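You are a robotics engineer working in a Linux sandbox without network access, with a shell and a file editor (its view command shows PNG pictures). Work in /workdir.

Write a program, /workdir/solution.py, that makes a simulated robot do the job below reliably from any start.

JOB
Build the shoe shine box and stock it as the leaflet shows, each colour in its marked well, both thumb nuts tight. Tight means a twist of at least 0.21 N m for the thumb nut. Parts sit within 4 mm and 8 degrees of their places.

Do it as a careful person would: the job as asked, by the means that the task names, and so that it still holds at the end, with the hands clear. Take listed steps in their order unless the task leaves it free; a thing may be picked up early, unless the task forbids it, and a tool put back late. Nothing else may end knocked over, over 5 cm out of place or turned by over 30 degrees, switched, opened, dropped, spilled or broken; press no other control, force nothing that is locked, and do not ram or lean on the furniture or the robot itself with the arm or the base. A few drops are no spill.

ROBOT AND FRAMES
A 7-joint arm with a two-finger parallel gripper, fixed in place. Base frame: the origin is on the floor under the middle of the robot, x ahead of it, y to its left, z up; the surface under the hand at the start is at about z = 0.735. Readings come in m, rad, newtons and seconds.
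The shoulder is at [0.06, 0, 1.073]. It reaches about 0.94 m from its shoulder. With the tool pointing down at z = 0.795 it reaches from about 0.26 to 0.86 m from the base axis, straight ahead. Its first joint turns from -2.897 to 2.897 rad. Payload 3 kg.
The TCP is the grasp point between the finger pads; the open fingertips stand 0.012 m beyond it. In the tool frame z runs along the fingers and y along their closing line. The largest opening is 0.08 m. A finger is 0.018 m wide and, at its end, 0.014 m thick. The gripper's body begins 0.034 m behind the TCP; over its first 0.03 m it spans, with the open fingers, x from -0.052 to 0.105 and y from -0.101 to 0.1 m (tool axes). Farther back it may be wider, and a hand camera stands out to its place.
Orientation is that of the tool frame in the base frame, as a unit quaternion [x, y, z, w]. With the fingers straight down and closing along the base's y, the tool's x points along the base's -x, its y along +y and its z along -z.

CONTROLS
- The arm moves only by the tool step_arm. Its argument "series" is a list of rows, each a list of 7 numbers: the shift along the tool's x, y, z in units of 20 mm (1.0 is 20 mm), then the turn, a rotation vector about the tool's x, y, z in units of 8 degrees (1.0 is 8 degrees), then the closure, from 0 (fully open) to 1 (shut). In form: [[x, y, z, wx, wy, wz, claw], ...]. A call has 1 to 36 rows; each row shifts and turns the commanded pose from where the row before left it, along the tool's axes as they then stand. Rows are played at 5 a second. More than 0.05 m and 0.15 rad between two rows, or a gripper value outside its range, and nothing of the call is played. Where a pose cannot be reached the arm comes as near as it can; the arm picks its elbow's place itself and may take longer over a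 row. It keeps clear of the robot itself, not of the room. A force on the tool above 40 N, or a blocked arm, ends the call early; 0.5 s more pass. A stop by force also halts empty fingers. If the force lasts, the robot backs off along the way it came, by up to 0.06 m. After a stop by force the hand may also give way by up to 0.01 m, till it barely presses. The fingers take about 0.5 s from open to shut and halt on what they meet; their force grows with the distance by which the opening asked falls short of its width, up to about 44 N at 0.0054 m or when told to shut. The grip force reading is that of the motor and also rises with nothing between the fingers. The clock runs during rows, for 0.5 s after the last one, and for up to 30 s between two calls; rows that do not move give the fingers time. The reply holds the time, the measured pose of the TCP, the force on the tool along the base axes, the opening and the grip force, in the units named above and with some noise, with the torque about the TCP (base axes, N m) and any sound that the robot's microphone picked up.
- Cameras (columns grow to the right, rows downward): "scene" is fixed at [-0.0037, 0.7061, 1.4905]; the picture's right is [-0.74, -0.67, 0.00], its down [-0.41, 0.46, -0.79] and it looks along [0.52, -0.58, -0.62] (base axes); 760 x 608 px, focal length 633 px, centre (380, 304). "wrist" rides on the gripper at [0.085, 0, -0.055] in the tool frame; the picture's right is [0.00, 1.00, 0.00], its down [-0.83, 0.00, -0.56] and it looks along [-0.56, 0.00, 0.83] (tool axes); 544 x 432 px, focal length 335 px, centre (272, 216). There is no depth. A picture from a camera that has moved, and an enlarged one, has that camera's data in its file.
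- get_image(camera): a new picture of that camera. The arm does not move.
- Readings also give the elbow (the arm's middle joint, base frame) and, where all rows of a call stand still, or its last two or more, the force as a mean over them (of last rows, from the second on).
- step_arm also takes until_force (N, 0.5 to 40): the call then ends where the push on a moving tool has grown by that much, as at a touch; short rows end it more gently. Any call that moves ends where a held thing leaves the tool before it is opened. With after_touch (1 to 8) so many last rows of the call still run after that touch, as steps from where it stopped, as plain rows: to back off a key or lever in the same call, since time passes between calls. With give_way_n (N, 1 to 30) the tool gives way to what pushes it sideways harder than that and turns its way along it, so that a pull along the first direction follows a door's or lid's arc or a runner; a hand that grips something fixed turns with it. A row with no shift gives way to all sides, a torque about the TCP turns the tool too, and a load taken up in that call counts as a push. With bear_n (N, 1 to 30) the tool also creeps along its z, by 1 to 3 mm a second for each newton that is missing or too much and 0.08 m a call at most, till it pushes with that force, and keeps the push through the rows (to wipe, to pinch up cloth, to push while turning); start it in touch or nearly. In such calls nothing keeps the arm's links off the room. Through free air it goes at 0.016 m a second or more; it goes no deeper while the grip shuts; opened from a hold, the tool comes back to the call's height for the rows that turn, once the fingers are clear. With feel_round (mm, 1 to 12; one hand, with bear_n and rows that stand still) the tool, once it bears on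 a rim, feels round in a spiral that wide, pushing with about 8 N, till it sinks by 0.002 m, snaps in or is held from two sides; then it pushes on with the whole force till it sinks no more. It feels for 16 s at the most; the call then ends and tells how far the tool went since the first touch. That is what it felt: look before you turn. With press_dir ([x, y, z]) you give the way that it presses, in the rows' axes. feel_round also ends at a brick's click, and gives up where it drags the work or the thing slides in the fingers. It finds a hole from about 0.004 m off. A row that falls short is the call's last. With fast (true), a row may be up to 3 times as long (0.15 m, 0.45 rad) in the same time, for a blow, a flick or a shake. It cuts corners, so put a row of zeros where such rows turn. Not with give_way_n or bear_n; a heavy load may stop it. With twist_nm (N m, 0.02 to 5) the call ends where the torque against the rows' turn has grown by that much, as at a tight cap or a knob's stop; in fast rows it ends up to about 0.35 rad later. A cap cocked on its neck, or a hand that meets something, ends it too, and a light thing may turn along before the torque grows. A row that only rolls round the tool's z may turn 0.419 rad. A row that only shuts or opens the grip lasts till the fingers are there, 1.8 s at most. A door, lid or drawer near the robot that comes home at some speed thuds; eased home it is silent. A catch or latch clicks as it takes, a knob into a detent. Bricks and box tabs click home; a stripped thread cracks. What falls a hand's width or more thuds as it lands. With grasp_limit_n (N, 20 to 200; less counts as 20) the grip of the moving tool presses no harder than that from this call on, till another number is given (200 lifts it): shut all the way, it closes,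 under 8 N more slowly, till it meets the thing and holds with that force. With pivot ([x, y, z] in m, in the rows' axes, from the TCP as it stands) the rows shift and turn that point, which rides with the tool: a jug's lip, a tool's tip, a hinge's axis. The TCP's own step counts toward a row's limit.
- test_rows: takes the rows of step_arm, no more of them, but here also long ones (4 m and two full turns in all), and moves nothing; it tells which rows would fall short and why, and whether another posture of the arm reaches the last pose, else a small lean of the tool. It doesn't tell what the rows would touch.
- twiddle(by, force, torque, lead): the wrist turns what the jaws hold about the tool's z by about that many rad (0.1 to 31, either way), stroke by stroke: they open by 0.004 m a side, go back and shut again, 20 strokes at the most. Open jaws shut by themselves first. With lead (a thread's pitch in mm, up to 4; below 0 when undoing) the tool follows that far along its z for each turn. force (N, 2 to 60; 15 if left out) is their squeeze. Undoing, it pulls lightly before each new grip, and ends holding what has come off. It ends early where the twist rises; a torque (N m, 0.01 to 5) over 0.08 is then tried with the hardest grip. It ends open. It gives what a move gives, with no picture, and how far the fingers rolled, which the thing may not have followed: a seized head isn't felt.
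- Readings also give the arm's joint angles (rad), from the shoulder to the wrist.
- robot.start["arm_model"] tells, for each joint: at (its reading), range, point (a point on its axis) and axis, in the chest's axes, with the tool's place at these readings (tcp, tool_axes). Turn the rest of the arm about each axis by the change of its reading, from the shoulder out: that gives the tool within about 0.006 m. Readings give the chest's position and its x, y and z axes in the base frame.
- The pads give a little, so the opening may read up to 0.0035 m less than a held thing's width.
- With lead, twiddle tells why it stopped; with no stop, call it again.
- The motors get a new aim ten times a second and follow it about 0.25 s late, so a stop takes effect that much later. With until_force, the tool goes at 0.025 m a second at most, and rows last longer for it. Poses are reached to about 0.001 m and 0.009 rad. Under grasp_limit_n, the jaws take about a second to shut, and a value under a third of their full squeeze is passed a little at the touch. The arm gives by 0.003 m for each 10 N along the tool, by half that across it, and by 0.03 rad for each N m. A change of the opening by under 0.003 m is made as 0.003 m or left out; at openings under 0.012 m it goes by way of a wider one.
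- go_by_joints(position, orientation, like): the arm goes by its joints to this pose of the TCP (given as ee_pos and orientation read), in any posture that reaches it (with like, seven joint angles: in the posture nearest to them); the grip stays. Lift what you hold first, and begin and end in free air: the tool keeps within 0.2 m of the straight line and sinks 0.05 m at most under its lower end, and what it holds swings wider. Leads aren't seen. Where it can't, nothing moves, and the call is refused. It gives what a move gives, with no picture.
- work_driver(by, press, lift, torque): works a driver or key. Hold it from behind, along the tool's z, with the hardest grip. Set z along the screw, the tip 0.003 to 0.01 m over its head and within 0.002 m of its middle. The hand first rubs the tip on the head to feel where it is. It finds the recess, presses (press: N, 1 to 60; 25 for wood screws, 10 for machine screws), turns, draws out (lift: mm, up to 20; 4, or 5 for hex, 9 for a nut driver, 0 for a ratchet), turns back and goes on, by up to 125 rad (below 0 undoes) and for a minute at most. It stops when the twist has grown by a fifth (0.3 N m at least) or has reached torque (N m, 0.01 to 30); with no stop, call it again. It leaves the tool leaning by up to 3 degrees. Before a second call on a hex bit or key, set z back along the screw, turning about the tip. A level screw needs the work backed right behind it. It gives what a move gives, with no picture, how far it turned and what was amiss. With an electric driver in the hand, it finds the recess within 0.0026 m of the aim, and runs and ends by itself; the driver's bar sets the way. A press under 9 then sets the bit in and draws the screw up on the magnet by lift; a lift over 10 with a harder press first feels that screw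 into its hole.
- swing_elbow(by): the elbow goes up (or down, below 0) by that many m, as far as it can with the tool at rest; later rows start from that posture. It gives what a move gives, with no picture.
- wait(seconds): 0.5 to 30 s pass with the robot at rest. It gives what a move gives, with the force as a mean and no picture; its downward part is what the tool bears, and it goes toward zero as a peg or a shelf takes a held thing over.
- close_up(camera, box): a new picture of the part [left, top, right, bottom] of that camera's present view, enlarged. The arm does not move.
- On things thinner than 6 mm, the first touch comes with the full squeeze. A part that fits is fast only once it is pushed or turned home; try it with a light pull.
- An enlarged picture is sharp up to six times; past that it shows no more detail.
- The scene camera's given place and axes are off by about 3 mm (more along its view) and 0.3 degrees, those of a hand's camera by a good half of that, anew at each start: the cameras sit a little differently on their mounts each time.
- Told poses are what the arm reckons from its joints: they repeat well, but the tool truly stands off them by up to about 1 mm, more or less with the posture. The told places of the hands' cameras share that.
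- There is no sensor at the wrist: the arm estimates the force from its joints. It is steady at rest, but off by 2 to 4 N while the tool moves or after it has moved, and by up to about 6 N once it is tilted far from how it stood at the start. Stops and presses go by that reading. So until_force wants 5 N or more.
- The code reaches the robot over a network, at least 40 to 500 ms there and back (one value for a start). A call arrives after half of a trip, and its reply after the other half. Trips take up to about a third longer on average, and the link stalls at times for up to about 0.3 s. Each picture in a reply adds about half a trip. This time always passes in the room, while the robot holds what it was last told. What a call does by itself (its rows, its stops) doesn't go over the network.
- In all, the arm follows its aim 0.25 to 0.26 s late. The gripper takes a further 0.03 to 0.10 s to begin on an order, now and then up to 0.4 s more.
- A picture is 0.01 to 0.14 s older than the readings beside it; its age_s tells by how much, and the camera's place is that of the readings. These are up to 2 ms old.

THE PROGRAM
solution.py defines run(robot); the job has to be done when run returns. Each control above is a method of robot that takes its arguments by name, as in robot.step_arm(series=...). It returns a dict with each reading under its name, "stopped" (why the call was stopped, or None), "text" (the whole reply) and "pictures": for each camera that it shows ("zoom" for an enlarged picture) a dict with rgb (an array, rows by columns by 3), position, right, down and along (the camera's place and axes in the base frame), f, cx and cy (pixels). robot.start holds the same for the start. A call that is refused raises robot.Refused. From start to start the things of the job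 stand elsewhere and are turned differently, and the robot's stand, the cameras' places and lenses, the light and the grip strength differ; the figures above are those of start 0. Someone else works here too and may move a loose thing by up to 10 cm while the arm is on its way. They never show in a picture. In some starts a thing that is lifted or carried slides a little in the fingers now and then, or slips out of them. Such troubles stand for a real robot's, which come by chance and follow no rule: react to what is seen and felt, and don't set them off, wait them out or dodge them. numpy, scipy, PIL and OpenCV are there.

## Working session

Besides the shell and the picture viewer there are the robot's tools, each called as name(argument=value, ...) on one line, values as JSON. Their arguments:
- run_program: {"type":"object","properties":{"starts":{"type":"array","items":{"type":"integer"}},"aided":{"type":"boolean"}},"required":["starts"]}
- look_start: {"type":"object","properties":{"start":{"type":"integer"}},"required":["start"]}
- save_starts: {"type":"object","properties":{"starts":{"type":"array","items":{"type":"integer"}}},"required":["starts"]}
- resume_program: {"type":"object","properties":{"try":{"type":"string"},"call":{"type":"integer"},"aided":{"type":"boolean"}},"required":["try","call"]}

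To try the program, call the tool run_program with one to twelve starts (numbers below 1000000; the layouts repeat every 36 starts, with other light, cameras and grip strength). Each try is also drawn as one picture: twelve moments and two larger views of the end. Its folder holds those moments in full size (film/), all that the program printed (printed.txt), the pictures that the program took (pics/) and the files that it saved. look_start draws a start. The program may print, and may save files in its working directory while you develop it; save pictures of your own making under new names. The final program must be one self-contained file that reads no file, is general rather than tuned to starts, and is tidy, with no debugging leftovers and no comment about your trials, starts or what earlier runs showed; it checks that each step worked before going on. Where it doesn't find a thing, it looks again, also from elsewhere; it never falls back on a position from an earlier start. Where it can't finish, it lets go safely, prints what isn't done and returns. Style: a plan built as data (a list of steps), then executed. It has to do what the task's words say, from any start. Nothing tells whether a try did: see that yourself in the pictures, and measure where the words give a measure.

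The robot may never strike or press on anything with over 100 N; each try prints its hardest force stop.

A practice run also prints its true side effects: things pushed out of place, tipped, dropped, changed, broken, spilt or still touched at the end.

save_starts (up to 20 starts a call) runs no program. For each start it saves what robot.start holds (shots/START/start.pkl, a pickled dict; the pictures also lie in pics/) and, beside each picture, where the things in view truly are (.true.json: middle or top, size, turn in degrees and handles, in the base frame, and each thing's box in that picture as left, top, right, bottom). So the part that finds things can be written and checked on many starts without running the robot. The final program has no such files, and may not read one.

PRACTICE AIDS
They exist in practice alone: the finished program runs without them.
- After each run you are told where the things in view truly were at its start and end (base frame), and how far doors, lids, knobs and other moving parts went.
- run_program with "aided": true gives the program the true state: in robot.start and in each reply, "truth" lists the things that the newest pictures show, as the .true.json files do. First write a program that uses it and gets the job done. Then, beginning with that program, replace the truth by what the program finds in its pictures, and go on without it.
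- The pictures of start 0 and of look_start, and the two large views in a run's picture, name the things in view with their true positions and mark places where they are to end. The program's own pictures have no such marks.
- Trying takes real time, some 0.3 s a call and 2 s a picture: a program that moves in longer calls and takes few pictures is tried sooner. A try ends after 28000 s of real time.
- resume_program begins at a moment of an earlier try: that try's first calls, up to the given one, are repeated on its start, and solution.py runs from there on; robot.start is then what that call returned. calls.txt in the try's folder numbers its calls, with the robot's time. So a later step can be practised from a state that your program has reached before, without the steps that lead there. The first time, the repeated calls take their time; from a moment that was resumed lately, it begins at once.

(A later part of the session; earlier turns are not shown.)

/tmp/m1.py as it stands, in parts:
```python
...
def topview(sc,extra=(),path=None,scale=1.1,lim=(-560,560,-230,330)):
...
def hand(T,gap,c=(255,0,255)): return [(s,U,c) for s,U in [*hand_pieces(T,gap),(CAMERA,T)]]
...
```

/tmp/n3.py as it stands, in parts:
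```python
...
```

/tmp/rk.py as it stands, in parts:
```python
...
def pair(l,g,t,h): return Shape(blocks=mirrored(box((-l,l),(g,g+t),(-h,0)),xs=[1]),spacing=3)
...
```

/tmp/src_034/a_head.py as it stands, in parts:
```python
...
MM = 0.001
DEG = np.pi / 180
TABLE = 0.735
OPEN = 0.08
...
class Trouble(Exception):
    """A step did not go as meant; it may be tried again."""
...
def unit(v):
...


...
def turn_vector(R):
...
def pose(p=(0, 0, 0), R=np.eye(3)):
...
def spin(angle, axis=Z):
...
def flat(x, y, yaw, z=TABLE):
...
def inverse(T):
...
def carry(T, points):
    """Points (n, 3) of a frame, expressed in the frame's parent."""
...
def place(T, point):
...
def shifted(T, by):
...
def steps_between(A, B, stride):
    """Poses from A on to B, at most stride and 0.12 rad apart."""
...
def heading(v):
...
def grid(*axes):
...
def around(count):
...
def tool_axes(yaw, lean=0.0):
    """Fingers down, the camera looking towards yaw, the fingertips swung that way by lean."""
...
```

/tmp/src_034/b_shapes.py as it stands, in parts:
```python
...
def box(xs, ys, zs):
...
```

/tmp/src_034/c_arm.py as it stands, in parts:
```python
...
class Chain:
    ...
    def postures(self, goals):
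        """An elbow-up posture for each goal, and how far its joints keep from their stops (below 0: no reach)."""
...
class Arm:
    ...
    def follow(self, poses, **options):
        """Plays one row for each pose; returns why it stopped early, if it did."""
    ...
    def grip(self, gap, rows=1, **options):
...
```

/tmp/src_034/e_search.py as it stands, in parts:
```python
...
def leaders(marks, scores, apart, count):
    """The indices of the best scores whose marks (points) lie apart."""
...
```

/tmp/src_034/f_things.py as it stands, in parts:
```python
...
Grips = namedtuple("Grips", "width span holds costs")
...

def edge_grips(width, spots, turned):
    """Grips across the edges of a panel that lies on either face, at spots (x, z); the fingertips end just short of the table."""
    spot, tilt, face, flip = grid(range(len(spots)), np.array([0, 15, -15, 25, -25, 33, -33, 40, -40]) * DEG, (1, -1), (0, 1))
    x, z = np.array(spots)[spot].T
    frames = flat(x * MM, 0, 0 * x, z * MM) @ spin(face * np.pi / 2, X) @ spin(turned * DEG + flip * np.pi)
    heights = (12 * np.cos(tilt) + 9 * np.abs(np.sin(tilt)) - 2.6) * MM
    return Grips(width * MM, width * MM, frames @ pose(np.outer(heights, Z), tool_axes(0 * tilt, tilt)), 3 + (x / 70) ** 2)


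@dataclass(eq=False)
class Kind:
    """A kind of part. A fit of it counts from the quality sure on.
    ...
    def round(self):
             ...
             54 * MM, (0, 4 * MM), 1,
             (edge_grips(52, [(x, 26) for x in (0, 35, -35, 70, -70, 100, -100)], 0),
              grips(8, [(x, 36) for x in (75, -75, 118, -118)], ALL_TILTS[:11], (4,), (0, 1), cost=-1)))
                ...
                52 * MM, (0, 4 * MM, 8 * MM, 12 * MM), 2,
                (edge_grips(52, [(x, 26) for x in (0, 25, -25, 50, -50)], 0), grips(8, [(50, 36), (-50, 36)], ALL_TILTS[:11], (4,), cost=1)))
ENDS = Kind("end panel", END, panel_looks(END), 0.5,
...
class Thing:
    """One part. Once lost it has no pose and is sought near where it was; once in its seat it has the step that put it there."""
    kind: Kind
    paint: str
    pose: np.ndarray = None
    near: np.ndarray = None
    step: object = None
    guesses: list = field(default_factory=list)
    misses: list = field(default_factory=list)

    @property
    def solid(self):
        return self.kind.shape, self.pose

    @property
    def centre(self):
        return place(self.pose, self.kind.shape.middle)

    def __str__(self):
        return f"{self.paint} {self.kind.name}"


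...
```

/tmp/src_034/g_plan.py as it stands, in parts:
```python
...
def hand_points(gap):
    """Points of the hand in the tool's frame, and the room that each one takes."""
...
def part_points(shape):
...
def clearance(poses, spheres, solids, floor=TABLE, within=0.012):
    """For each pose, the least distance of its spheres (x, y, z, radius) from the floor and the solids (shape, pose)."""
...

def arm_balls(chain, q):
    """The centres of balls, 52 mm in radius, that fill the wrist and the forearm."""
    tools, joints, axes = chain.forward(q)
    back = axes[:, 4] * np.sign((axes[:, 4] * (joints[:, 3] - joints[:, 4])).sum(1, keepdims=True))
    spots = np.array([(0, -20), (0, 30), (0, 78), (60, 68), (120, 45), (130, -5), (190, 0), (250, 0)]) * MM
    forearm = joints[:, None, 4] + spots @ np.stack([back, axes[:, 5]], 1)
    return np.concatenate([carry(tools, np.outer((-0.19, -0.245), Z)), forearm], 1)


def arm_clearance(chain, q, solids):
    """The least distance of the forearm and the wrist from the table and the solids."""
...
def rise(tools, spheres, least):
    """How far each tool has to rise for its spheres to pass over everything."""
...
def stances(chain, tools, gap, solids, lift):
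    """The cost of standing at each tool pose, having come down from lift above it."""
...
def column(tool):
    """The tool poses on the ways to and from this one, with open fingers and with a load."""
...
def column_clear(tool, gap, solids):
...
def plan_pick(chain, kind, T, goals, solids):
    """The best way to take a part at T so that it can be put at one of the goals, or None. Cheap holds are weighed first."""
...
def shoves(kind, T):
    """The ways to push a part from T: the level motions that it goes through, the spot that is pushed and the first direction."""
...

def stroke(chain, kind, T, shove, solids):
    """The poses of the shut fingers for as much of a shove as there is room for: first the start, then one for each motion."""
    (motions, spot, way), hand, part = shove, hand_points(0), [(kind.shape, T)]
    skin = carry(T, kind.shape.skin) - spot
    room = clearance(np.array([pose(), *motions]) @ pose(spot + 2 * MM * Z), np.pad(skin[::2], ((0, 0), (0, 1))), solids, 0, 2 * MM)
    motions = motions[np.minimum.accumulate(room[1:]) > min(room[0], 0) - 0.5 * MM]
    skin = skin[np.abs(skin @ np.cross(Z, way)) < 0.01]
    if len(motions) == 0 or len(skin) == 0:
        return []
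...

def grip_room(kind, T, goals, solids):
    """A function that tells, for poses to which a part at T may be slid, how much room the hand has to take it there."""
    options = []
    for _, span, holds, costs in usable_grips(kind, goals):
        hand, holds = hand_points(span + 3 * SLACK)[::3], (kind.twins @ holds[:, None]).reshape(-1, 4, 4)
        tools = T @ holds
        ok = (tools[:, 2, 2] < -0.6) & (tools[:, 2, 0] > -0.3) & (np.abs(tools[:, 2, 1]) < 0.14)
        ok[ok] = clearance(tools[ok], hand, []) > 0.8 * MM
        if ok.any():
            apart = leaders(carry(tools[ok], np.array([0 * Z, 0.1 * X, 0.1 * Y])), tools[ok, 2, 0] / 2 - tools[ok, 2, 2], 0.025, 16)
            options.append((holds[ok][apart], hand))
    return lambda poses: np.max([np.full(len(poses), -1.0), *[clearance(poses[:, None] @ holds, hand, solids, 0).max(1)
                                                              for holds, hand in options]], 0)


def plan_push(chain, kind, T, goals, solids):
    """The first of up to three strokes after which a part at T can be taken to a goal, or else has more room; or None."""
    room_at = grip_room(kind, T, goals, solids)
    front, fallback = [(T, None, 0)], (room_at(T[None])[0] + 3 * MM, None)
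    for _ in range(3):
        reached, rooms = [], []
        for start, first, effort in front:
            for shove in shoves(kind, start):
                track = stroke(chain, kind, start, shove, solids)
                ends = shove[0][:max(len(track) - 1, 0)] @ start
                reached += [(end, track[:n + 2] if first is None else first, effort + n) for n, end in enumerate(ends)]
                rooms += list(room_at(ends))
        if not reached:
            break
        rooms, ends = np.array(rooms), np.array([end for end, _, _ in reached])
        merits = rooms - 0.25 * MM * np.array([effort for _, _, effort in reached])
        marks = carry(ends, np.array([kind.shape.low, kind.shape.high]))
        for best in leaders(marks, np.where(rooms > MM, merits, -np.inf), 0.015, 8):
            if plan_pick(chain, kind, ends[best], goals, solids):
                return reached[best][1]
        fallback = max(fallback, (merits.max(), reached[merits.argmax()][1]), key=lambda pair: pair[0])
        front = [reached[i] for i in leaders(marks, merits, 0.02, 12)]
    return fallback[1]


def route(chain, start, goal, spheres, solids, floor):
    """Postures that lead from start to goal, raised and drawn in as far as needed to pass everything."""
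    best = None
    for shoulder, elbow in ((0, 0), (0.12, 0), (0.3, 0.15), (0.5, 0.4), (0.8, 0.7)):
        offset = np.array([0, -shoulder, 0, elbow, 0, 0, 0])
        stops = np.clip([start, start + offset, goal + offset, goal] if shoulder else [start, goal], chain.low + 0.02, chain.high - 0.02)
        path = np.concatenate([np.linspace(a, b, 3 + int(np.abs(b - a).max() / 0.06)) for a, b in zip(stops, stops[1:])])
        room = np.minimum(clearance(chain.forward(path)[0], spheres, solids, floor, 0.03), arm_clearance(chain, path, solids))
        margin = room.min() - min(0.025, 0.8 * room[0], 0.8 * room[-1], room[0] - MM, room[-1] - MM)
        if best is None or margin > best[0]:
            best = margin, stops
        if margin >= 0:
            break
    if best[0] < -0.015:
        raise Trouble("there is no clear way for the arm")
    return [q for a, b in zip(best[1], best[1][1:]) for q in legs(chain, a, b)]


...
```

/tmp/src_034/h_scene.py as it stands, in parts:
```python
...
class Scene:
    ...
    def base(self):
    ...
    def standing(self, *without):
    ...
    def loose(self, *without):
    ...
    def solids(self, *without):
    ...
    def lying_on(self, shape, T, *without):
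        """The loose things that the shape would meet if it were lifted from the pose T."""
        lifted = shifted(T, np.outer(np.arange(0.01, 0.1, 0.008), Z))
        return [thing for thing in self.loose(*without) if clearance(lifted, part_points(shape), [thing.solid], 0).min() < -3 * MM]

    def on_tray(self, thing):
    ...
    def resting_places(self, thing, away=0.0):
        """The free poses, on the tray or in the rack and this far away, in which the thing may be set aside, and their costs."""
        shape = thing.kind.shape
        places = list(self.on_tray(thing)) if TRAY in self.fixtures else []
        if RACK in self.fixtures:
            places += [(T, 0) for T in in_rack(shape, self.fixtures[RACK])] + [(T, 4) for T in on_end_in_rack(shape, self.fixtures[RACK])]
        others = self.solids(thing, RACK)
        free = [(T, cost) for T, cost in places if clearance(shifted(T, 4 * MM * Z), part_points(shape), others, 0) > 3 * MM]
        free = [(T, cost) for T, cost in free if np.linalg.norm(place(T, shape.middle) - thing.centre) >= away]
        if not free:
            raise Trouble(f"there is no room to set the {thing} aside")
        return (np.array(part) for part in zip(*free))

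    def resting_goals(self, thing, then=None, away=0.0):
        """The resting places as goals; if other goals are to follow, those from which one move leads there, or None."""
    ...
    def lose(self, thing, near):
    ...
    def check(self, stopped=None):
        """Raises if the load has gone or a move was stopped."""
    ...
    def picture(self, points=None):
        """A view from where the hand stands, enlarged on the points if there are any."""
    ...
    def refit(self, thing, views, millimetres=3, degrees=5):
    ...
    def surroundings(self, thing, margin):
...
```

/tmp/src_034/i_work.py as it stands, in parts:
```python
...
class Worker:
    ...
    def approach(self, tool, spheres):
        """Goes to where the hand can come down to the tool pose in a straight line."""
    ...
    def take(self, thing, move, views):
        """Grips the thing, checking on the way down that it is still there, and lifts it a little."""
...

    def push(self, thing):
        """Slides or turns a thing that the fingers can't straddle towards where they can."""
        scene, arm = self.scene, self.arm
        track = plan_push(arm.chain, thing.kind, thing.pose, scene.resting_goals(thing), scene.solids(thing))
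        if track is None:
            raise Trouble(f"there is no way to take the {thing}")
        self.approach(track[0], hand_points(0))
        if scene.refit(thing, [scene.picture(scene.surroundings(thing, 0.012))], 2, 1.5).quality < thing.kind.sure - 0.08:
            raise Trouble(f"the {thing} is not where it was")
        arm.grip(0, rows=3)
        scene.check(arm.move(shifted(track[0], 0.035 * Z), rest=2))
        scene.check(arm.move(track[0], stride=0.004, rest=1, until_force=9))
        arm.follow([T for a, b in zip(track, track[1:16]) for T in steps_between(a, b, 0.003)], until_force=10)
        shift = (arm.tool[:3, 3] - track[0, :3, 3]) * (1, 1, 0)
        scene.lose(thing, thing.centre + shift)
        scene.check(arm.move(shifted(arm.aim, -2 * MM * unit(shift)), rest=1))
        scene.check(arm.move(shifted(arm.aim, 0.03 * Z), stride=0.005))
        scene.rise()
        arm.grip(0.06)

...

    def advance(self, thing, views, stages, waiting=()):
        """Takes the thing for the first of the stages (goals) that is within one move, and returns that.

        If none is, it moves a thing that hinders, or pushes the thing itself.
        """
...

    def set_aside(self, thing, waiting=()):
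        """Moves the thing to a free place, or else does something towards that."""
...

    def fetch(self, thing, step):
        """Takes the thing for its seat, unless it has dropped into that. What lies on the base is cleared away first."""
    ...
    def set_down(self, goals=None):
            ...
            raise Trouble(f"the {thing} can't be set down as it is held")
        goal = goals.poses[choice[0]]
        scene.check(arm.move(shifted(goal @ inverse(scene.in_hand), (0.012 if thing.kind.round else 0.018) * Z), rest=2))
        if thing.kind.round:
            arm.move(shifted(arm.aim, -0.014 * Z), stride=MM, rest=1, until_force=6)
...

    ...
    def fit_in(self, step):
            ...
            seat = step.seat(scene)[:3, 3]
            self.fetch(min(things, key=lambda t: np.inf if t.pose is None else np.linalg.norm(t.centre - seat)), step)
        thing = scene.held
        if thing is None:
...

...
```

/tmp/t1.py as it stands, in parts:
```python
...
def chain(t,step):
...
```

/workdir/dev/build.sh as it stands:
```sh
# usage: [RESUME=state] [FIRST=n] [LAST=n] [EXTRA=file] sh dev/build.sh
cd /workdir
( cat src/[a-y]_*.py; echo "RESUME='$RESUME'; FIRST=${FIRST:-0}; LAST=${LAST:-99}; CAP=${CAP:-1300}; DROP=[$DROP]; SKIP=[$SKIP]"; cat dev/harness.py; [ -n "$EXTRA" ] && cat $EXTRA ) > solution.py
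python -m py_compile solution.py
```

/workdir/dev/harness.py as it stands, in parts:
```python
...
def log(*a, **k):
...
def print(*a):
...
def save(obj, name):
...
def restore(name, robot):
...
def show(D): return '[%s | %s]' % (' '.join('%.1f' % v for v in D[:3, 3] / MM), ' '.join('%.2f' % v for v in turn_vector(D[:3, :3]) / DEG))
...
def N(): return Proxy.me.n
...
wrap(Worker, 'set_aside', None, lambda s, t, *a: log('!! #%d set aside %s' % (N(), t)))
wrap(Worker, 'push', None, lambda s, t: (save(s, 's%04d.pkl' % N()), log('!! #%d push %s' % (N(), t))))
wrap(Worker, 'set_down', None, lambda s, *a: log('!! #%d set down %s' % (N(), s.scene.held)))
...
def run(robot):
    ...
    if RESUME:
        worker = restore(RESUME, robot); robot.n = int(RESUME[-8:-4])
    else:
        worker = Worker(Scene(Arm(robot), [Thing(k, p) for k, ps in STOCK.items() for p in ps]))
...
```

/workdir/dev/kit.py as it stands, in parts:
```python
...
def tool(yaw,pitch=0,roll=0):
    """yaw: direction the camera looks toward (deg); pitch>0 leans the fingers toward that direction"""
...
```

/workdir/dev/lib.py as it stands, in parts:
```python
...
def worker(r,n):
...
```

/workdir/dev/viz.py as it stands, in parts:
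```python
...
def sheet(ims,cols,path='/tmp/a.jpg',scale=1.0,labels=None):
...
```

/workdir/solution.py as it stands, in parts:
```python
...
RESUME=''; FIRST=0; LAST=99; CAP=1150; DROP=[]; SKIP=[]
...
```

View /tmp/a.jpg

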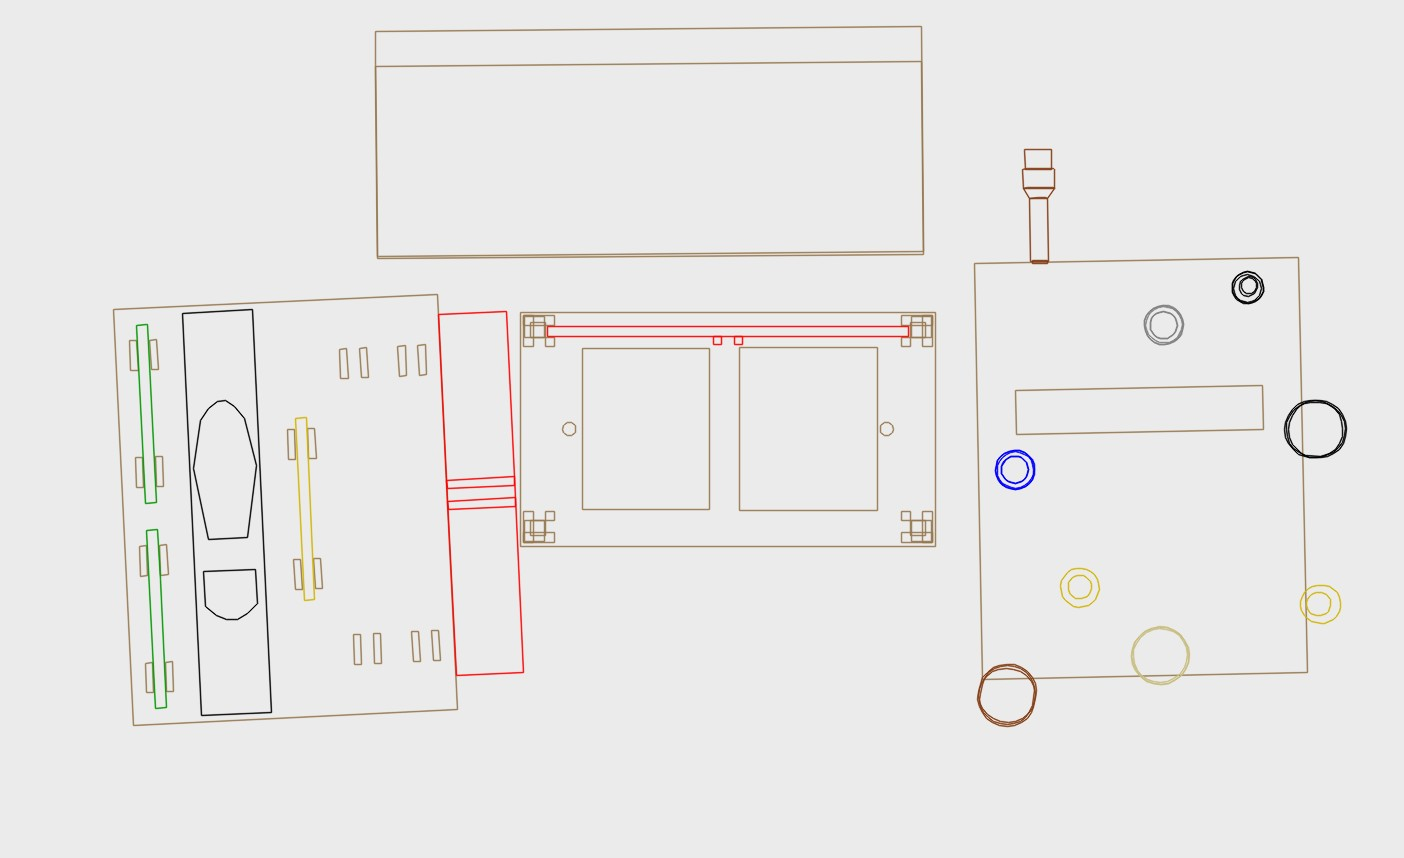

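```bash
cd /workdir; python - <<'E'
import sys; sys.path.insert(0,'/tmp'); from sub import *
cut('src/f_things.py','def edge_grips(','@dataclass(eq=False)\nclass Kind','''def edge_grips(xs):
    """Grips across the width of a long panel that lies on either face; the farther the fingertips sink past its middle, the better."""
    x, tilt, sink, face, flip = grid(xs, np.array([0, 15, -15, 25, -25, 33, -33, 40, -40]) * DEG, (7, 2.6, 0), (1, -1), (0, 1))
    frames = flat(x * MM, 0, 0 * x, 26 * MM) @ spin(face * np.pi / 2, X) @ spin(flip * np.pi)
    heights = (12 * np.cos(tilt) + 9 * np.abs(np.sin(tilt)) - sink) * MM
    return Grips(52 * MM, 52 * MM, frames @ pose(np.outer(heights, Z), tool_axes(0 * tilt, tilt)), 4.5 - sink / 3.5 + (x / 70) ** 2)


''')
sub('src/f_things.py','edge_grips(52, [(x, 26) for x in (0, 35, -35, 70, -70, 100, -100)], 0)','edge_grips((0, 35, -35, 70, -70, 100, -100))')
sub('src/f_things.py','edge_grips(52, [(x, 26) for x in (0, 25, -25, 50, -50)], 0)','edge_grips((0, 25, -25, 50, -50))')
cut('src/g_plan.py','def stroke(','def grip_room','''def stroke(chain, kind, T, shove, gap, solids):
    """The tool poses for as much of a shove as there is room for: first the start, then one for each motion.

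    Both fingers push if the gap is shut, or else one of them.
    """
    (motions, spot, way), hand, part = shove, hand_points(gap), [(kind.shape, T)]
    skin = carry(T, kind.shape.skin) - spot
    room = clearance(np.array([pose(), *motions]) @ pose(spot + 2 * MM * Z), np.pad(skin[::2], ((0, 0), (0, 1))), solids, 0, 2 * MM)
    motions = motions[np.minimum.accumulate(room[1:]) > min(room[0], 0) - 0.5 * MM]
    skin = skin[np.abs(skin @ np.cross(Z, way)) < 0.01]
    if len(motions) == 0 or len(skin) == 0:
        return []
    rear = skin[skin @ way < (skin @ way).min() + 4 * MM]
    swing, lean, height, side = grid(around(32), np.array([0, 12, -12, 22, 32]) * DEG, (0.1, 0.5), (1, -1) if gap else (0,))
    axes = tool_axes(heading(way) + swing, lean)
    tips = carry(pose(R=axes), box((-9, 9), (-7, 7) if gap else (-14, 14), (12,)) * MM)
    lift = np.maximum(rear[:, 2].min() + height * np.ptp(rear[:, 2]), TABLE + 2 * MM - spot[2]) - tips[..., 2].min(1)
    starts = pose(spot + np.outer((skin @ way).min() - (tips @ way).max(1), way) + np.outer(lift, Z), axes)
    starts = starts @ pose(np.outer(side * (gap / 2 + 7 * MM), Y))
    ok = np.flatnonzero(clearance(starts, hand[::7], solids, within=MM) > -2 * MM)
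    starts = shifted(starts[ok, None], np.outer(np.arange(1, -14, -1.5) * MM, way))
    apart = clearance(starts, hand[hand[:, 3] == 0][::2], part, 0, 4 * MM) > 2.5 * MM
    starts = starts[np.arange(len(ok)), apart.argmax(1)]
    costs = stances(chain, starts, gap, solids + part, 0.19) + (np.abs(np.sin(2 * swing)) + 2 * np.abs(lean) + height)[ok]
    starts, costs = (v[np.argsort(costs)[:min(np.isfinite(costs).sum(), 40)]] for v in (starts, costs))
    tracks = shifted(starts[:, None], carry(np.array([pose(), *motions]), spot[None])[:, 0] - spot)
    tracks[:, 1:, :3, 3] += 3 * MM * (motions[:, :3, :3] @ way)
    free = np.minimum.accumulate(clearance(tracks, hand[::2], solids, within=2 * MM), 1) > MM
    for best in np.argsort(costs - free.sum(1))[:8]:
        track = tracks[best, free[best]]
        q, joints = chain.postures(track)
        track = track[np.logical_and.accumulate((joints > 0.05) & (arm_clearance(chain, q, solids) > 5 * MM))]
        if len(track) > 1 and column_clear(track[0], gap, solids + part) and column_clear(track[-1], gap, solids):
            return track
    return []


''')
cut('src/g_plan.py','def plan_push(','def route','''Push = namedtuple("Push", "track gap end")


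def pushes(chain, kind, T, solids):
    """Every push from T, of every length; an open finger is tried where the shut ones don't get far."""
    for shove in shoves(kind, T):
        track, gap = stroke(chain, kind, T, shove, 0, solids), 0
        if len(track) < 6:
            track, gap = max((track, 0), (stroke(chain, kind, T, shove, OPEN, solids), OPEN), key=lambda pair: len(pair[0]))
        yield from (Push(track[:n + 1], gap, shove[0][n - 1] @ T) for n in range(1, len(track)))


def plan_push(chain, kind, T, goals, solids):
    """The first of up to four pushes after which a part at T can be taken to a goal, or else has more room; or None."""
    room_at = grip_room(kind, T, goals, solids)
    front, fallback = [[]], (room_at(T[None])[0] + 3 * MM, None)
    for _ in range(4):
        series = [[*done, push] for done in front for push in pushes(chain, kind, done[-1].end if done else T, solids)]
        if not series:
            break
        ends = np.array([some[-1].end for some in series])
        rooms = room_at(ends)
        merits = rooms - 0.25 * MM * np.array([sum(len(push.track) - 2 for push in some) for some in series])
        marks = carry(ends, np.array([kind.shape.low, kind.shape.high]))
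        for best in leaders(marks, np.where(rooms > MM, merits, -np.inf), 0.015, 8):
            if plan_pick(chain, kind, ends[best], goals, solids):
                return series[best][0]
        fallback = max(fallback, (merits.max(), series[merits.argmax()][0]), key=lambda pair: pair[0])
        front = [series[i] for i in leaders(marks, merits, 0.02, 12)]
    return fallback[1]


''')
E
cat > /tmp/m2.py <<'E'
import sys; sys.path.insert(0,'/tmp')
from m1 import *
def target(sc,name): return min([t for t in sc.loose() if str(t)==name],key=lambda t:abs(t.pose[2,2]))
def simulate(w,t,n=6,verbose=True):
    sc=w.scene; chain=w.arm.chain; extra=[]
    for i in range(n):
        g=sc.resting_goals(t)
        S=sc.solids(t,*sc.loose(t)); m=plan_pick(chain,t.kind,t.pose,g,S)
        if m: extra+=hand(m.tool,m.gap,(0,170,170)); return 'OK after %d cost %.1f'%(i,m.cost),extra
        t0=time.time(); p=plan_push(chain,t.kind,t.pose,g,S)
        if p is None: return 'NONE after %d (%.0fs)'%(i,time.time()-t0),extra
        tr=p.track; extra+=[(t.kind.shape,t.pose,(255,130,0)),*hand(tr[0],p.gap)[1:3]]
        M=p.end@inverse(t.pose)
        if verbose: print('   push',len(tr)-1,'gap',p.gap,'turn %.0f'%(turn_vector(M[:3,:3])[2]/DEG),'way',(sc.base[:3,:3].T@unit(tr[1,:3,3]-tr[0,:3,3])).round(1),'tip z %.0f lean %.0f'%((tr[0][2,3]-TABLE)/MM-12,np.arcsin(tr[0][2,0])/DEG),'%.0fs'%(time.time()-t0),flush=True)
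        t.pose=p.end
    return 'too many',extra
if __name__=='__main__':
    ims=[]
    for r,n,name in (('033_74',378,'black dauber'),('033_105',401,'cream dauber'),('032_55',294,'blue bottle')):
        w=worker(r,n); t=target(w.scene,name); res,extra=simulate(w,t); print(r,name,res,flush=True)
        ims.append(topview(w.scene,extra,scale=1.3,lim=(-200,420,0,300)))
    sheet(ims,2)
E
export OMP_NUM_THREADS=1 OPENBLAS_NUM_THREADS=1; (python /tmp/n3.py > /tmp/n3.out 2>&1 &) ; time python /tmp/m2.py; cat /tmp/n3.out
```

```text
   push 7 gap 0.08 turn 53 way [ 0.2 -1.   0. ] tip z 14 lean -0 3s
033_74 black dauber OK after 1 cost 10.1
   push 6 gap 0.08 turn -45 way [-0.3 -1.   0. ] tip z 3 lean -0 3s
033_105 cream dauber OK after 1 cost 12.9
   push 4 gap 0.08 turn 29 way [ 0.1  1.  -0. ] tip z 10 lean 12 34s
   push 6 gap 0.08 turn 43 way [ 0.4 -0.9  0. ] tip z 15 lean -0 2s
032_55 blue bottle OK after 2 cost 15.0
[-215.8 -50.8 9.4 | -70.51 67.00 -67.41] [ 0.002 -1.     0.004] [-0.042 -0.606  0.338]
all 18 None 0.833188533782959
no red 28 (np.float64(13.68509106009764), 0.052000000000000005, '[-70.0 -14.7 26.0 | 25.15 113.44 113.44]', '[-291.9 -169.9 216.6 | -150.54 -3.64 -95.90]') 0.9382984638214111
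no loose 28 (np.float64(13.68509106009764), 0.052000000000000005, '[-70.0 -14.7 26.0 | 25.15 113.44 113.44]', '[-291.9 -169.9 216.6 | -150.54 -3.64 -95.90]') 0.7408461570739746
0 1 None
1 16 (np.float64(20.404860935745248), 0.052000000000000005, '[70.0 -14.7 26.0 | -88.44 -19.61 19.61]')
2 28 (np.float64(18.414076877314056), 0.052000000000000005, '[-70.0 -14.7 26.0 | 25.15 113.44 113.44]')
3 28 (np.float64(18.449108643360105), 0.052000000000000005, '[-70.0 -14.7 26.0 | 25.15 113.44 113.44]')
real	0m50.514s
user	0m49.341s
sys	0m0.303s
```

View /tmp/a.jpg

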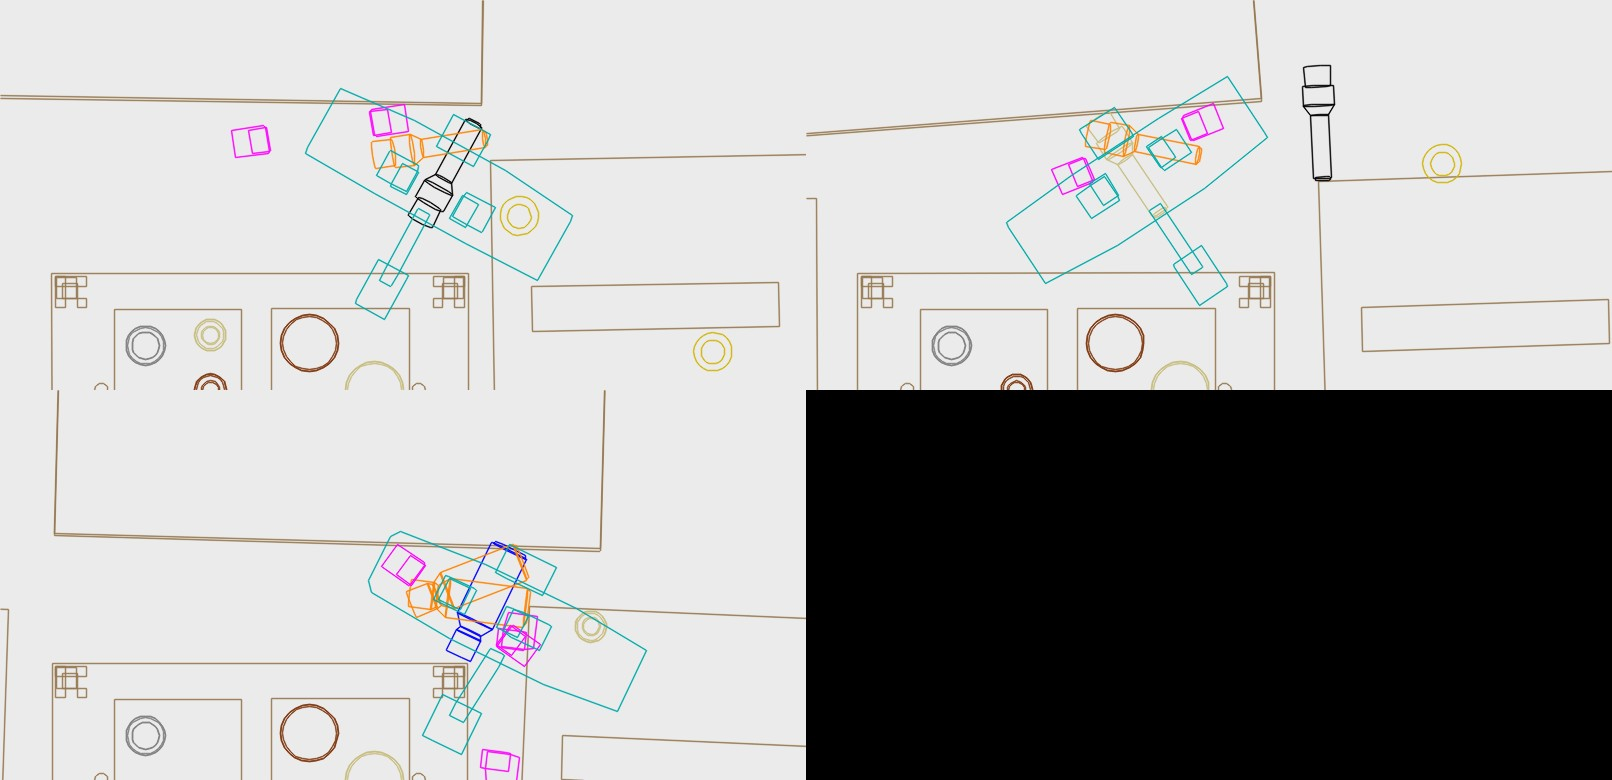

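```bash
cd /workdir; python - <<'E'
import sys; sys.path.insert(0,'/tmp'); from sub import *
cut('src/i_work.py','    def push(self, thing):','    def advance(','''    def push(self, thing, push):
        """Slides or turns a thing that the fingers can't straddle; it has to be sought afterwards."""
        scene, arm, track = self.scene, self.arm, push.track[:16]
        arm.grip(OPEN)
        self.approach(track[0], hand_points(OPEN))
        if scene.refit(thing, [scene.picture(scene.surroundings(thing, 0.012))], 2, 1.5).quality < thing.kind.sure - 0.08:
            raise Trouble(f"the {thing} is not where it was")
        arm.grip(push.gap, rows=3)
        scene.check(arm.move(shifted(track[0], 0.035 * Z), rest=2))
        scene.check(arm.move(track[0], stride=0.004, rest=1, until_force=9))
        arm.follow([T for a, b in zip(track, track[1:]) for T in steps_between(a, b, 0.003)], until_force=10)
        shift = (arm.tool[:3, 3] - track[0, :3, 3]) * (1, 1, 0)
        scene.lose(thing, thing.centre + shift)
        scene.check(arm.move(shifted(arm.aim, -2 * MM * unit(shift)), rest=1))
        scene.check(arm.move(shifted(arm.aim, 0.03 * Z), stride=0.005))
        scene.rise()
        arm.grip(0.06)

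    def make_room(self, thing, goals, waiting):
        """For a thing that can't be taken: sets aside a loose thing or one of the stock that hinders, or else pushes it."""
        scene, chain, resting = self.scene, self.arm.chain, self.scene.resting_goals(thing)
        loose = scene.loose(thing, *waiting)
        stock = [t for t in scene.standing(thing, *waiting) if t.step and t.step.mark is not None]
        for others, stage in itertools.product((loose, loose + stock), (goals, resting)):
            move = plan_pick(chain, thing.kind, thing.pose, stage, scene.solids(thing, *others))
            hindering = move and in_the_way(others, np.concatenate([column(move.tool), column(move.end)]), hand_points(move.gap))
            if hindering:
                return self.set_aside(hindering[0], (thing, *waiting))
        push = plan_push(chain, thing.kind, thing.pose, resting, scene.solids(thing, *loose))
        if push is None:
            raise Trouble(f"there is no way to take the {thing}")
        hindering = in_the_way(loose, np.concatenate([column(push.track[0]), push.track, column(push.track[-1])]), hand_points(push.gap))
        hindering += in_the_way(loose, steps_between(thing.pose, push.end, 0.01), part_points(thing.kind.shape), -2 * MM)
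        return self.set_aside(hindering[0], (thing, *waiting)) if hindering else self.push(thing, push)

''')
cut('src/i_work.py','        If none is, it moves a thing that hinders','    def set_aside(','''        If none is, or something lies on it, it does something towards that.
        """
        scene, first = self.scene, next(stages)
        on_top = [t for t in scene.lying_on(*thing.solid, thing) if t not in waiting]
        if on_top:
            return self.set_aside(on_top[0], (thing, *waiting))
        for goals in itertools.chain([first], stages):
            move = plan_pick(self.arm.chain, thing.kind, thing.pose, goals, scene.solids(thing))
            if move:
                self.take(thing, move, views)
                return goals
        return self.make_room(thing, first, waiting)

''')
sub('src/g_plan.py','def arm_balls(','''def in_the_way(things, poses, spheres, margin=2 * MM):
    return [thing for thing in things if clearance(poses, spheres, [thing.solid], 0).min() < margin]


def arm_balls(''')
sub('src/h_scene.py','''        lifted = shifted(T, np.outer(np.arange(0.01, 0.1, 0.008), Z))
        return [thing for thing in self.loose(*without) if clearance(lifted, part_points(shape), [thing.solid], 0).min() < -3 * MM]
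''','''        return in_the_way(self.loose(*without), shifted(T, np.outer(np.arange(0.01, 0.1, 0.008), Z)), part_points(shape), -3 * MM)
''')
sub('src/h_scene.py','''        free = [(T, cost) for T, cost in free if np.linalg.norm(place(T, shape.middle) - thing.centre) >= away]
''','''        free = [(T, cost + 4 * sum(np.abs(T - U)[:, 2:].max() < 0.03 for U in thing.rests))
                for T, cost in free if np.linalg.norm(place(T, shape.middle) - thing.centre) >= away]
''')
sub('src/f_things.py','''    misses: list = field(default_factory=list)
''','''    misses: list = field(default_factory=list)
    rests: tuple = ()
''')
sub('src/i_work.py','''        goal = goals.poses[choice[0]]
''','''        goal = goals.poses[choice[0]]
        thing.rests += (goal,)
''')
sub('src/i_work.py','''            self.fetch(min(things, key=lambda t: np.inf if t.pose is None else np.linalg.norm(t.centre - seat)), step)
''','''            self.fetch(min(things, key=lambda t: np.inf if t.pose is None else np.linalg.norm(t.centre - seat) + (t.pose[2, 2] < 0.98)), step)
''')
sub('dev/harness.py',"lambda s, t: (save(s, 's%04d.pkl' % N()), log('!! #%d push %s' % (N(), t))))","lambda s, t, p: log('!! #%d push %s gap %.0f n %d move %s' % (N(), t, p.gap / MM, len(p.track), show(inverse(s.scene.base) @ p.end @ inverse(t.pose) @ s.scene.base))))\nwrap(Worker, 'make_room', None, lambda s, t, *a: (save(s, 's%04d.pkl' % N()), log('!! #%d make room %s' % (N(), t))))")
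E
RESUME=/workdir/runs/032_start55/s0229.pkl LAST=6 sh dev/build.sh; ls runs/032_start55/s*.pkl | tr '\n' ' '; cat dev/tr.sh dev/see.py
```

```text
runs/032_start55/s0000.pkl runs/032_start55/s0047.pkl runs/032_start55/s0087.pkl runs/032_start55/s0123.pkl runs/032_start55/s0159.pkl runs/032_start55/s0175.pkl runs/032_start55/s0219.pkl runs/032_start55/s0229.pkl runs/032_start55/s0242.pkl runs/032_start55/s0255.pkl runs/032_start55/s0268.pkl runs/032_start55/s0281.pkl runs/032_start55/s0294.pkl runs/032_start55/s0307.pkl runs/032_start55/s0320.pkl runs/032_start55/s0323.pkl # tr.sh RUN [max lines] : troubles of each start
for d in /workdir/runs/$1_start*; do echo "== ${d##*start} $(tail -1 $d/log.txt | cut -c1-60)"; grep '^!\|Error' $d/log.txt | cut -c4-${3:-130} | head -${2:-8}; done
import sys,glob; sys.path.insert(0,'/workdir/dev')
from viz import *
# see.py RUN n1 n2 ... [cols=3] [scale=1]
a=sys.argv[1:]; o=dict(x.split('=') for x in a if '=' in x); a=[x for x in a if '=' not in x]
ims=[];lb=[];run=None
for x in a:
    if '_' in x: run=glob.glob('/workdir/runs/'+x.replace('_','_start'))[0]; continue
    f=sorted(glob.glob(f'{run}/v{int(x):04d}_*.jpg'))
    if f: ims.append(cv2.imread(f[-1])[...,::-1]); lb.append(x)
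    else: print('no',x)
sheet(ims,int(o.get('cols',3)),scale=float(o.get('scale',1)),labels=lb)
```

```bash
cd /workdir; python - <<'E'
import sys; sys.path.insert(0,'/tmp'); from sub import *
sub('dev/harness.py','''        worker = restore(RESUME, robot); robot.n = int(RESUME[-8:-4])
''','''        global FIRST, LAST, SKIP
        options = []
        for spec in RESUME.split():
            run_, start_, n_, *rest = spec.split(':'); path = '/workdir/runs/%s_start%s/s%04d.pkl' % (run_, start_, int(n_))
            w = restore(path, robot); options.append((np.abs(w.arm.q - robot.start['joint angles']).max(), int(n_), rest, w))
        off, robot.n, rest, worker = min(options, key=lambda o: o[0]); log('resumed', off)
        if rest: FIRST, LAST = map(int, rest[:2])
''')
E
ls runs/030_start13/s*.pkl runs/033_start74/s0[2-4]*.pkl runs/033_start105/s0[2-4]*.pkl| tr '\n' ' '; grep -h '^!!\|STEP' runs/033_start74/log.txt | cut -c1-150 | head -16;grep -h '^!!\|STEP' runs/033_start105/log.txt | cut -c1-150 | head -24; head -5 runs/030_start13/log.txt | cut -c1-200
```

```text
runs/030_start13/s0000.pkl runs/030_start13/s0047.pkl runs/030_start13/s0054.pkl runs/030_start13/s0064.pkl runs/030_start13/s0074.pkl runs/030_start13/s0084.pkl runs/030_start13/s0094.pkl runs/030_start13/s0104.pkl runs/030_start13/s0114.pkl runs/030_start13/s0124.pkl runs/030_start13/s0127.pkl runs/033_start105/s0230.pkl runs/033_start105/s0303.pkl runs/033_start105/s0350.pkl runs/033_start105/s0370.pkl runs/033_start105/s0401.pkl runs/033_start105/s0414.pkl runs/033_start105/s0427.pkl runs/033_start105/s0440.pkl runs/033_start105/s0453.pkl runs/033_start105/s0466.pkl runs/033_start105/s0479.pkl runs/033_start105/s0482.pkl runs/033_start74/s0227.pkl runs/033_start74/s0269.pkl runs/033_start74/s0289.pkl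 runs/033_start74/s0353.pkl runs/033_start74/s0378.pkl runs/033_start74/s0391.pkl runs/033_start74/s0404.pkl runs/033_start74/s0417.pkl runs/033_start74/s0430.pkl runs/033_start74/s0443.pkl runs/033_start74/s0456.pkl runs/033_start74/s0469.pkl runs/033_start74/s0472.pkl STEP 0  finding the base and the parts call 0 cpu 2
STEP 1 cream a tin into its well call 48 cpu 26
STEP 2 brown a tin into its well call 81 cpu 32
STEP 3 black a tin into its well call 114 cpu 37
STEP 4 white a bottle into its well call 160 cpu 43
STEP 5 blue a bottle into its well call 194 cpu 46
STEP 6 brown a dauber into its well call 228 cpu 51
STEP 7 cream a dauber into its well call 270 cpu 56
!! #289 lost cream dauber near [0.84 0.17 0.97]
!! #289 a dauber into its well: the cream dauber has left the fingers
STEP 7 cream a dauber into its well call 290 cpu 57
STEP 8 black a dauber into its well call 354 cpu 63
!! #360 lost black dauber near [0.76 0.22 0.79]
!! #378 push black dauber
!! #378 a dauber into its well: there is no way to take the black dauber
STEP 8 black a dauber into its well call 379 cpu 96
STEP 0  finding the base and the parts call 0 cpu 2
STEP 1 cream a tin into its well call 48 cpu 27
!! #69 lost cream tin near [0.6  0.03 0.83]
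!! #69 a tin into its well: the cream tin has left the fingers
STEP 1 cream a tin into its well call 70 cpu 33
STEP 2 brown a tin into its well call 119 cpu 39
STEP 3 black a tin into its well call 161 cpu 49
STEP 4 white a bottle into its well call 197 cpu 54
STEP 5 blue a bottle into its well call 231 cpu 59
!! #250 set down blue bottle
STEP 6 brown a dauber into its well call 304 cpu 69
STEP 7 cream a dauber into its well call 351 cpu 74
!! #370 lost cream dauber near [0.63 0.26 0.97]
!! #370 a dauber into its well: the cream dauber has left the fingers
STEP 7 cream a dauber into its well call 371 cpu 76
!! #401 push cream dauber
!! #401 a dauber into its well: there is no way to take the cream dauber
STEP 7 cream a dauber into its well call 402 cpu 116
!! #414 push cream dauber
!! #414 a dauber into its well: there is no way to take the cream dauber
STEP 7 cream a dauber into its well call 415 cpu 153
!! #427 push cream dauber
!! #427 a dauber into its well: there is no way to take the cream dauber
STEP 7 cream a dauber into its well call 428 cpu 193
STEP 0  finding the base and the parts call 0 cpu 3
   #47 identify 
   #47 identify 
explored: cpu 44 fixtures 4 mount [1.4 -0.7 -2.0 | -0.15 0.02 -0.19] ['cream', 'brown', 'black', 'white', 'blue', 'brown', 'cream', 'black'] 
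    black tin [452   0  16] t18; brown tin [ 215 -205   17] t20; cream tin [ 333 -174   19] t2; blue bottle [221 -31  53] t0; white bottle [335  80  54] t0; black dauber [400 109  51] t2; brown dauber
```

```bash
cd /workdir; RESUME="032:55:219:0:6 033:74:378:0:12 033:105:401:0:9 030:13:47:10:12 033:78:154:0:5" CAP=900 sh dev/build.sh
```

```text
(no output)
```

resume_program(try="030_start13", call=47, aided=true)

```text
start 13: the program ran to its end; ended at 317 s after 141 calls; force stops 0; side effects: none; picture: runs/034_start13/film.png
truly, at the start (base frame, m): shine box base middle [0.527, 0.388, 0.818], turned -46.0 degrees; green end panel middle [0.118, 0.605, 0.805], turned 47.0 degrees; red side panel middle [0.287, 0.554, 0.769], turned 47.0 degrees; green end panel middle [0.226, 0.72, 0.805], turned 47.0 degrees; red side panel middle [0.36, 0.491, 0.742], turned -133.0 degrees; yellow divider middle [0.258, 0.581, 0.769], turned 47.0 degrees; foot rest middle [0.214, 0.622, 0.762], turned 47.0 degrees; black polish tin middle [0.839, 0.062, 0.751], turned -34.0 degrees; black dauber middle [0.882, 0.175, 0.787], turned -161.0 degrees; brown polish tin middle [0.527, 0.092, 0.751], turned 11.0 degrees; brown dauber middle [0.817, 0.335, 0.746], turned 134.0 degrees; cream polish tin middle [0.631, 0.028, 0.753], turned 32.0 degrees; cream dauber middle [0.601, 0.184, 0.787], turned -154.0 degrees; blue bottle middle [0.657, 0.207, 0.789], turned -62.0 degrees; white bottle middle [0.817, 0.202, 0.789], turned -126.0 degrees; thumb nut middle [0.626, 0.108, 0.751], turned 42.0 degrees
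truly, at the end (base frame, m): shine box base middle [0.527, 0.388, 0.818], turned -46.0 degrees; green end panel middle [0.118, 0.605, 0.805], turned 47.0 degrees; red side panel middle [0.579, 0.438, 0.775], turned 134.0 degrees; green end panel middle [0.226, 0.72, 0.805], turned 47.0 degrees; red side panel middle [0.475, 0.338, 0.775], turned 134.0 degrees; yellow divider middle [0.258, 0.581, 0.769], turned 47.0 degrees; foot rest middle [0.214, 0.622, 0.762], turned 47.0 degrees; black polish tin middle [0.839, 0.062, 0.751], turned -34.0 degrees; black dauber middle [0.882, 0.175, 0.787], turned -161.0 degrees; brown polish tin middle [0.527, 0.092, 0.751], turned 11.0 degrees; brown dauber middle [0.817, 0.335, 0.746], turned 134.0 degrees; cream polish tin middle [0.631, 0.028, 0.753], turned 32.0 degrees; cream dauber middle [0.601, 0.184, 0.787], turned -154.0 degrees; blue bottle middle [0.657, 0.207, 0.789], turned -62.0 degrees; white bottle middle [0.817, 0.202, 0.789], turned -126.0 degrees; thumb nut middle [0.626, 0.108, 0.751], turned 42.0 degrees
left [] calls 188 cpu 24
```

resume_program(try="032_start55", call=219, aided=true)

```text
start 55: the program ran to its end; ended at 1147 s after 296 calls; force stops 0; side effects: none; picture: runs/035_start55/film.png
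truly, at the start (base frame, m): shine box base middle [0.507, 0.452, 0.818], turned -43.0 degrees; green end panel middle [0.122, 0.669, 0.805], turned 45.0 degrees; red side panel middle [0.29, 0.615, 0.769], turned 45.0 degrees; green end panel middle [0.233, 0.782, 0.805], turned 45.0 degrees; red side panel middle [0.322, 0.583, 0.769], turned 45.0 degrees; yellow divider middle [0.262, 0.643, 0.769], turned 45.0 degrees; foot rest middle [0.219, 0.685, 0.762], turned 45.0 degrees; black polish tin middle [0.768, 0.122, 0.753], turned 106.0 degrees; black dauber middle [0.647, 0.276, 0.787], turned -15.0 degrees; brown polish tin middle [0.605, 0.132, 0.753], turned -117.0 degrees; brown dauber middle [0.719, 0.199, 0.787], turned 137.0 degrees; cream polish tin middle [0.89, 0.206, 0.753], turned 11.0 degrees; cream dauber middle [0.774, 0.367, 0.787], turned 48.0 degrees; blue bottle middle [0.718, 0.445, 0.75], turned -139.0 degrees; white bottle middle [0.687, 0.139, 0.789], turned 30.0 degrees; thumb nut middle [0.628, 0.062, 0.744], turned 80.0 degrees
truly, at the end (base frame, m): shine box base middle [0.507, 0.452, 0.818], turned -43.0 degrees; green end panel middle [0.122, 0.669, 0.805], turned 45.0 degrees; red side panel middle [0.29, 0.615, 0.769], turned 45.0 degrees; green end panel middle [0.233, 0.782, 0.805], turned 45.0 degrees; red side panel middle [0.322, 0.583, 0.769], turned 45.0 degrees; yellow divider middle [0.262, 0.643, 0.769], turned 45.0 degrees; foot rest middle [0.219, 0.685, 0.762], turned 45.0 degrees; black polish tin middle [0.511, 0.401, 0.773], turned 21.0 degrees; black dauber middle [0.594, 0.163, 0.787], turned -14.0 degrees; brown polish tin middle [0.558, 0.452, 0.773], turned -70.0 degrees; brown dauber middle [0.719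, 0.199, 0.787], turned 137.0 degrees; cream polish tin middle [0.571, 0.393, 0.773], turned -77.0 degrees; cream dauber middle [0.644, 0.256, 0.787], turned 107.0 degrees; blue bottle middle [0.788, 0.416, 0.75], turned -133.0 degrees; white bottle middle [0.465, 0.537, 0.795], turned 27.0 degrees; thumb nut middle [0.628, 0.062, 0.744], turned 80.0 degrees
left [5] calls 515 cpu 1016
```

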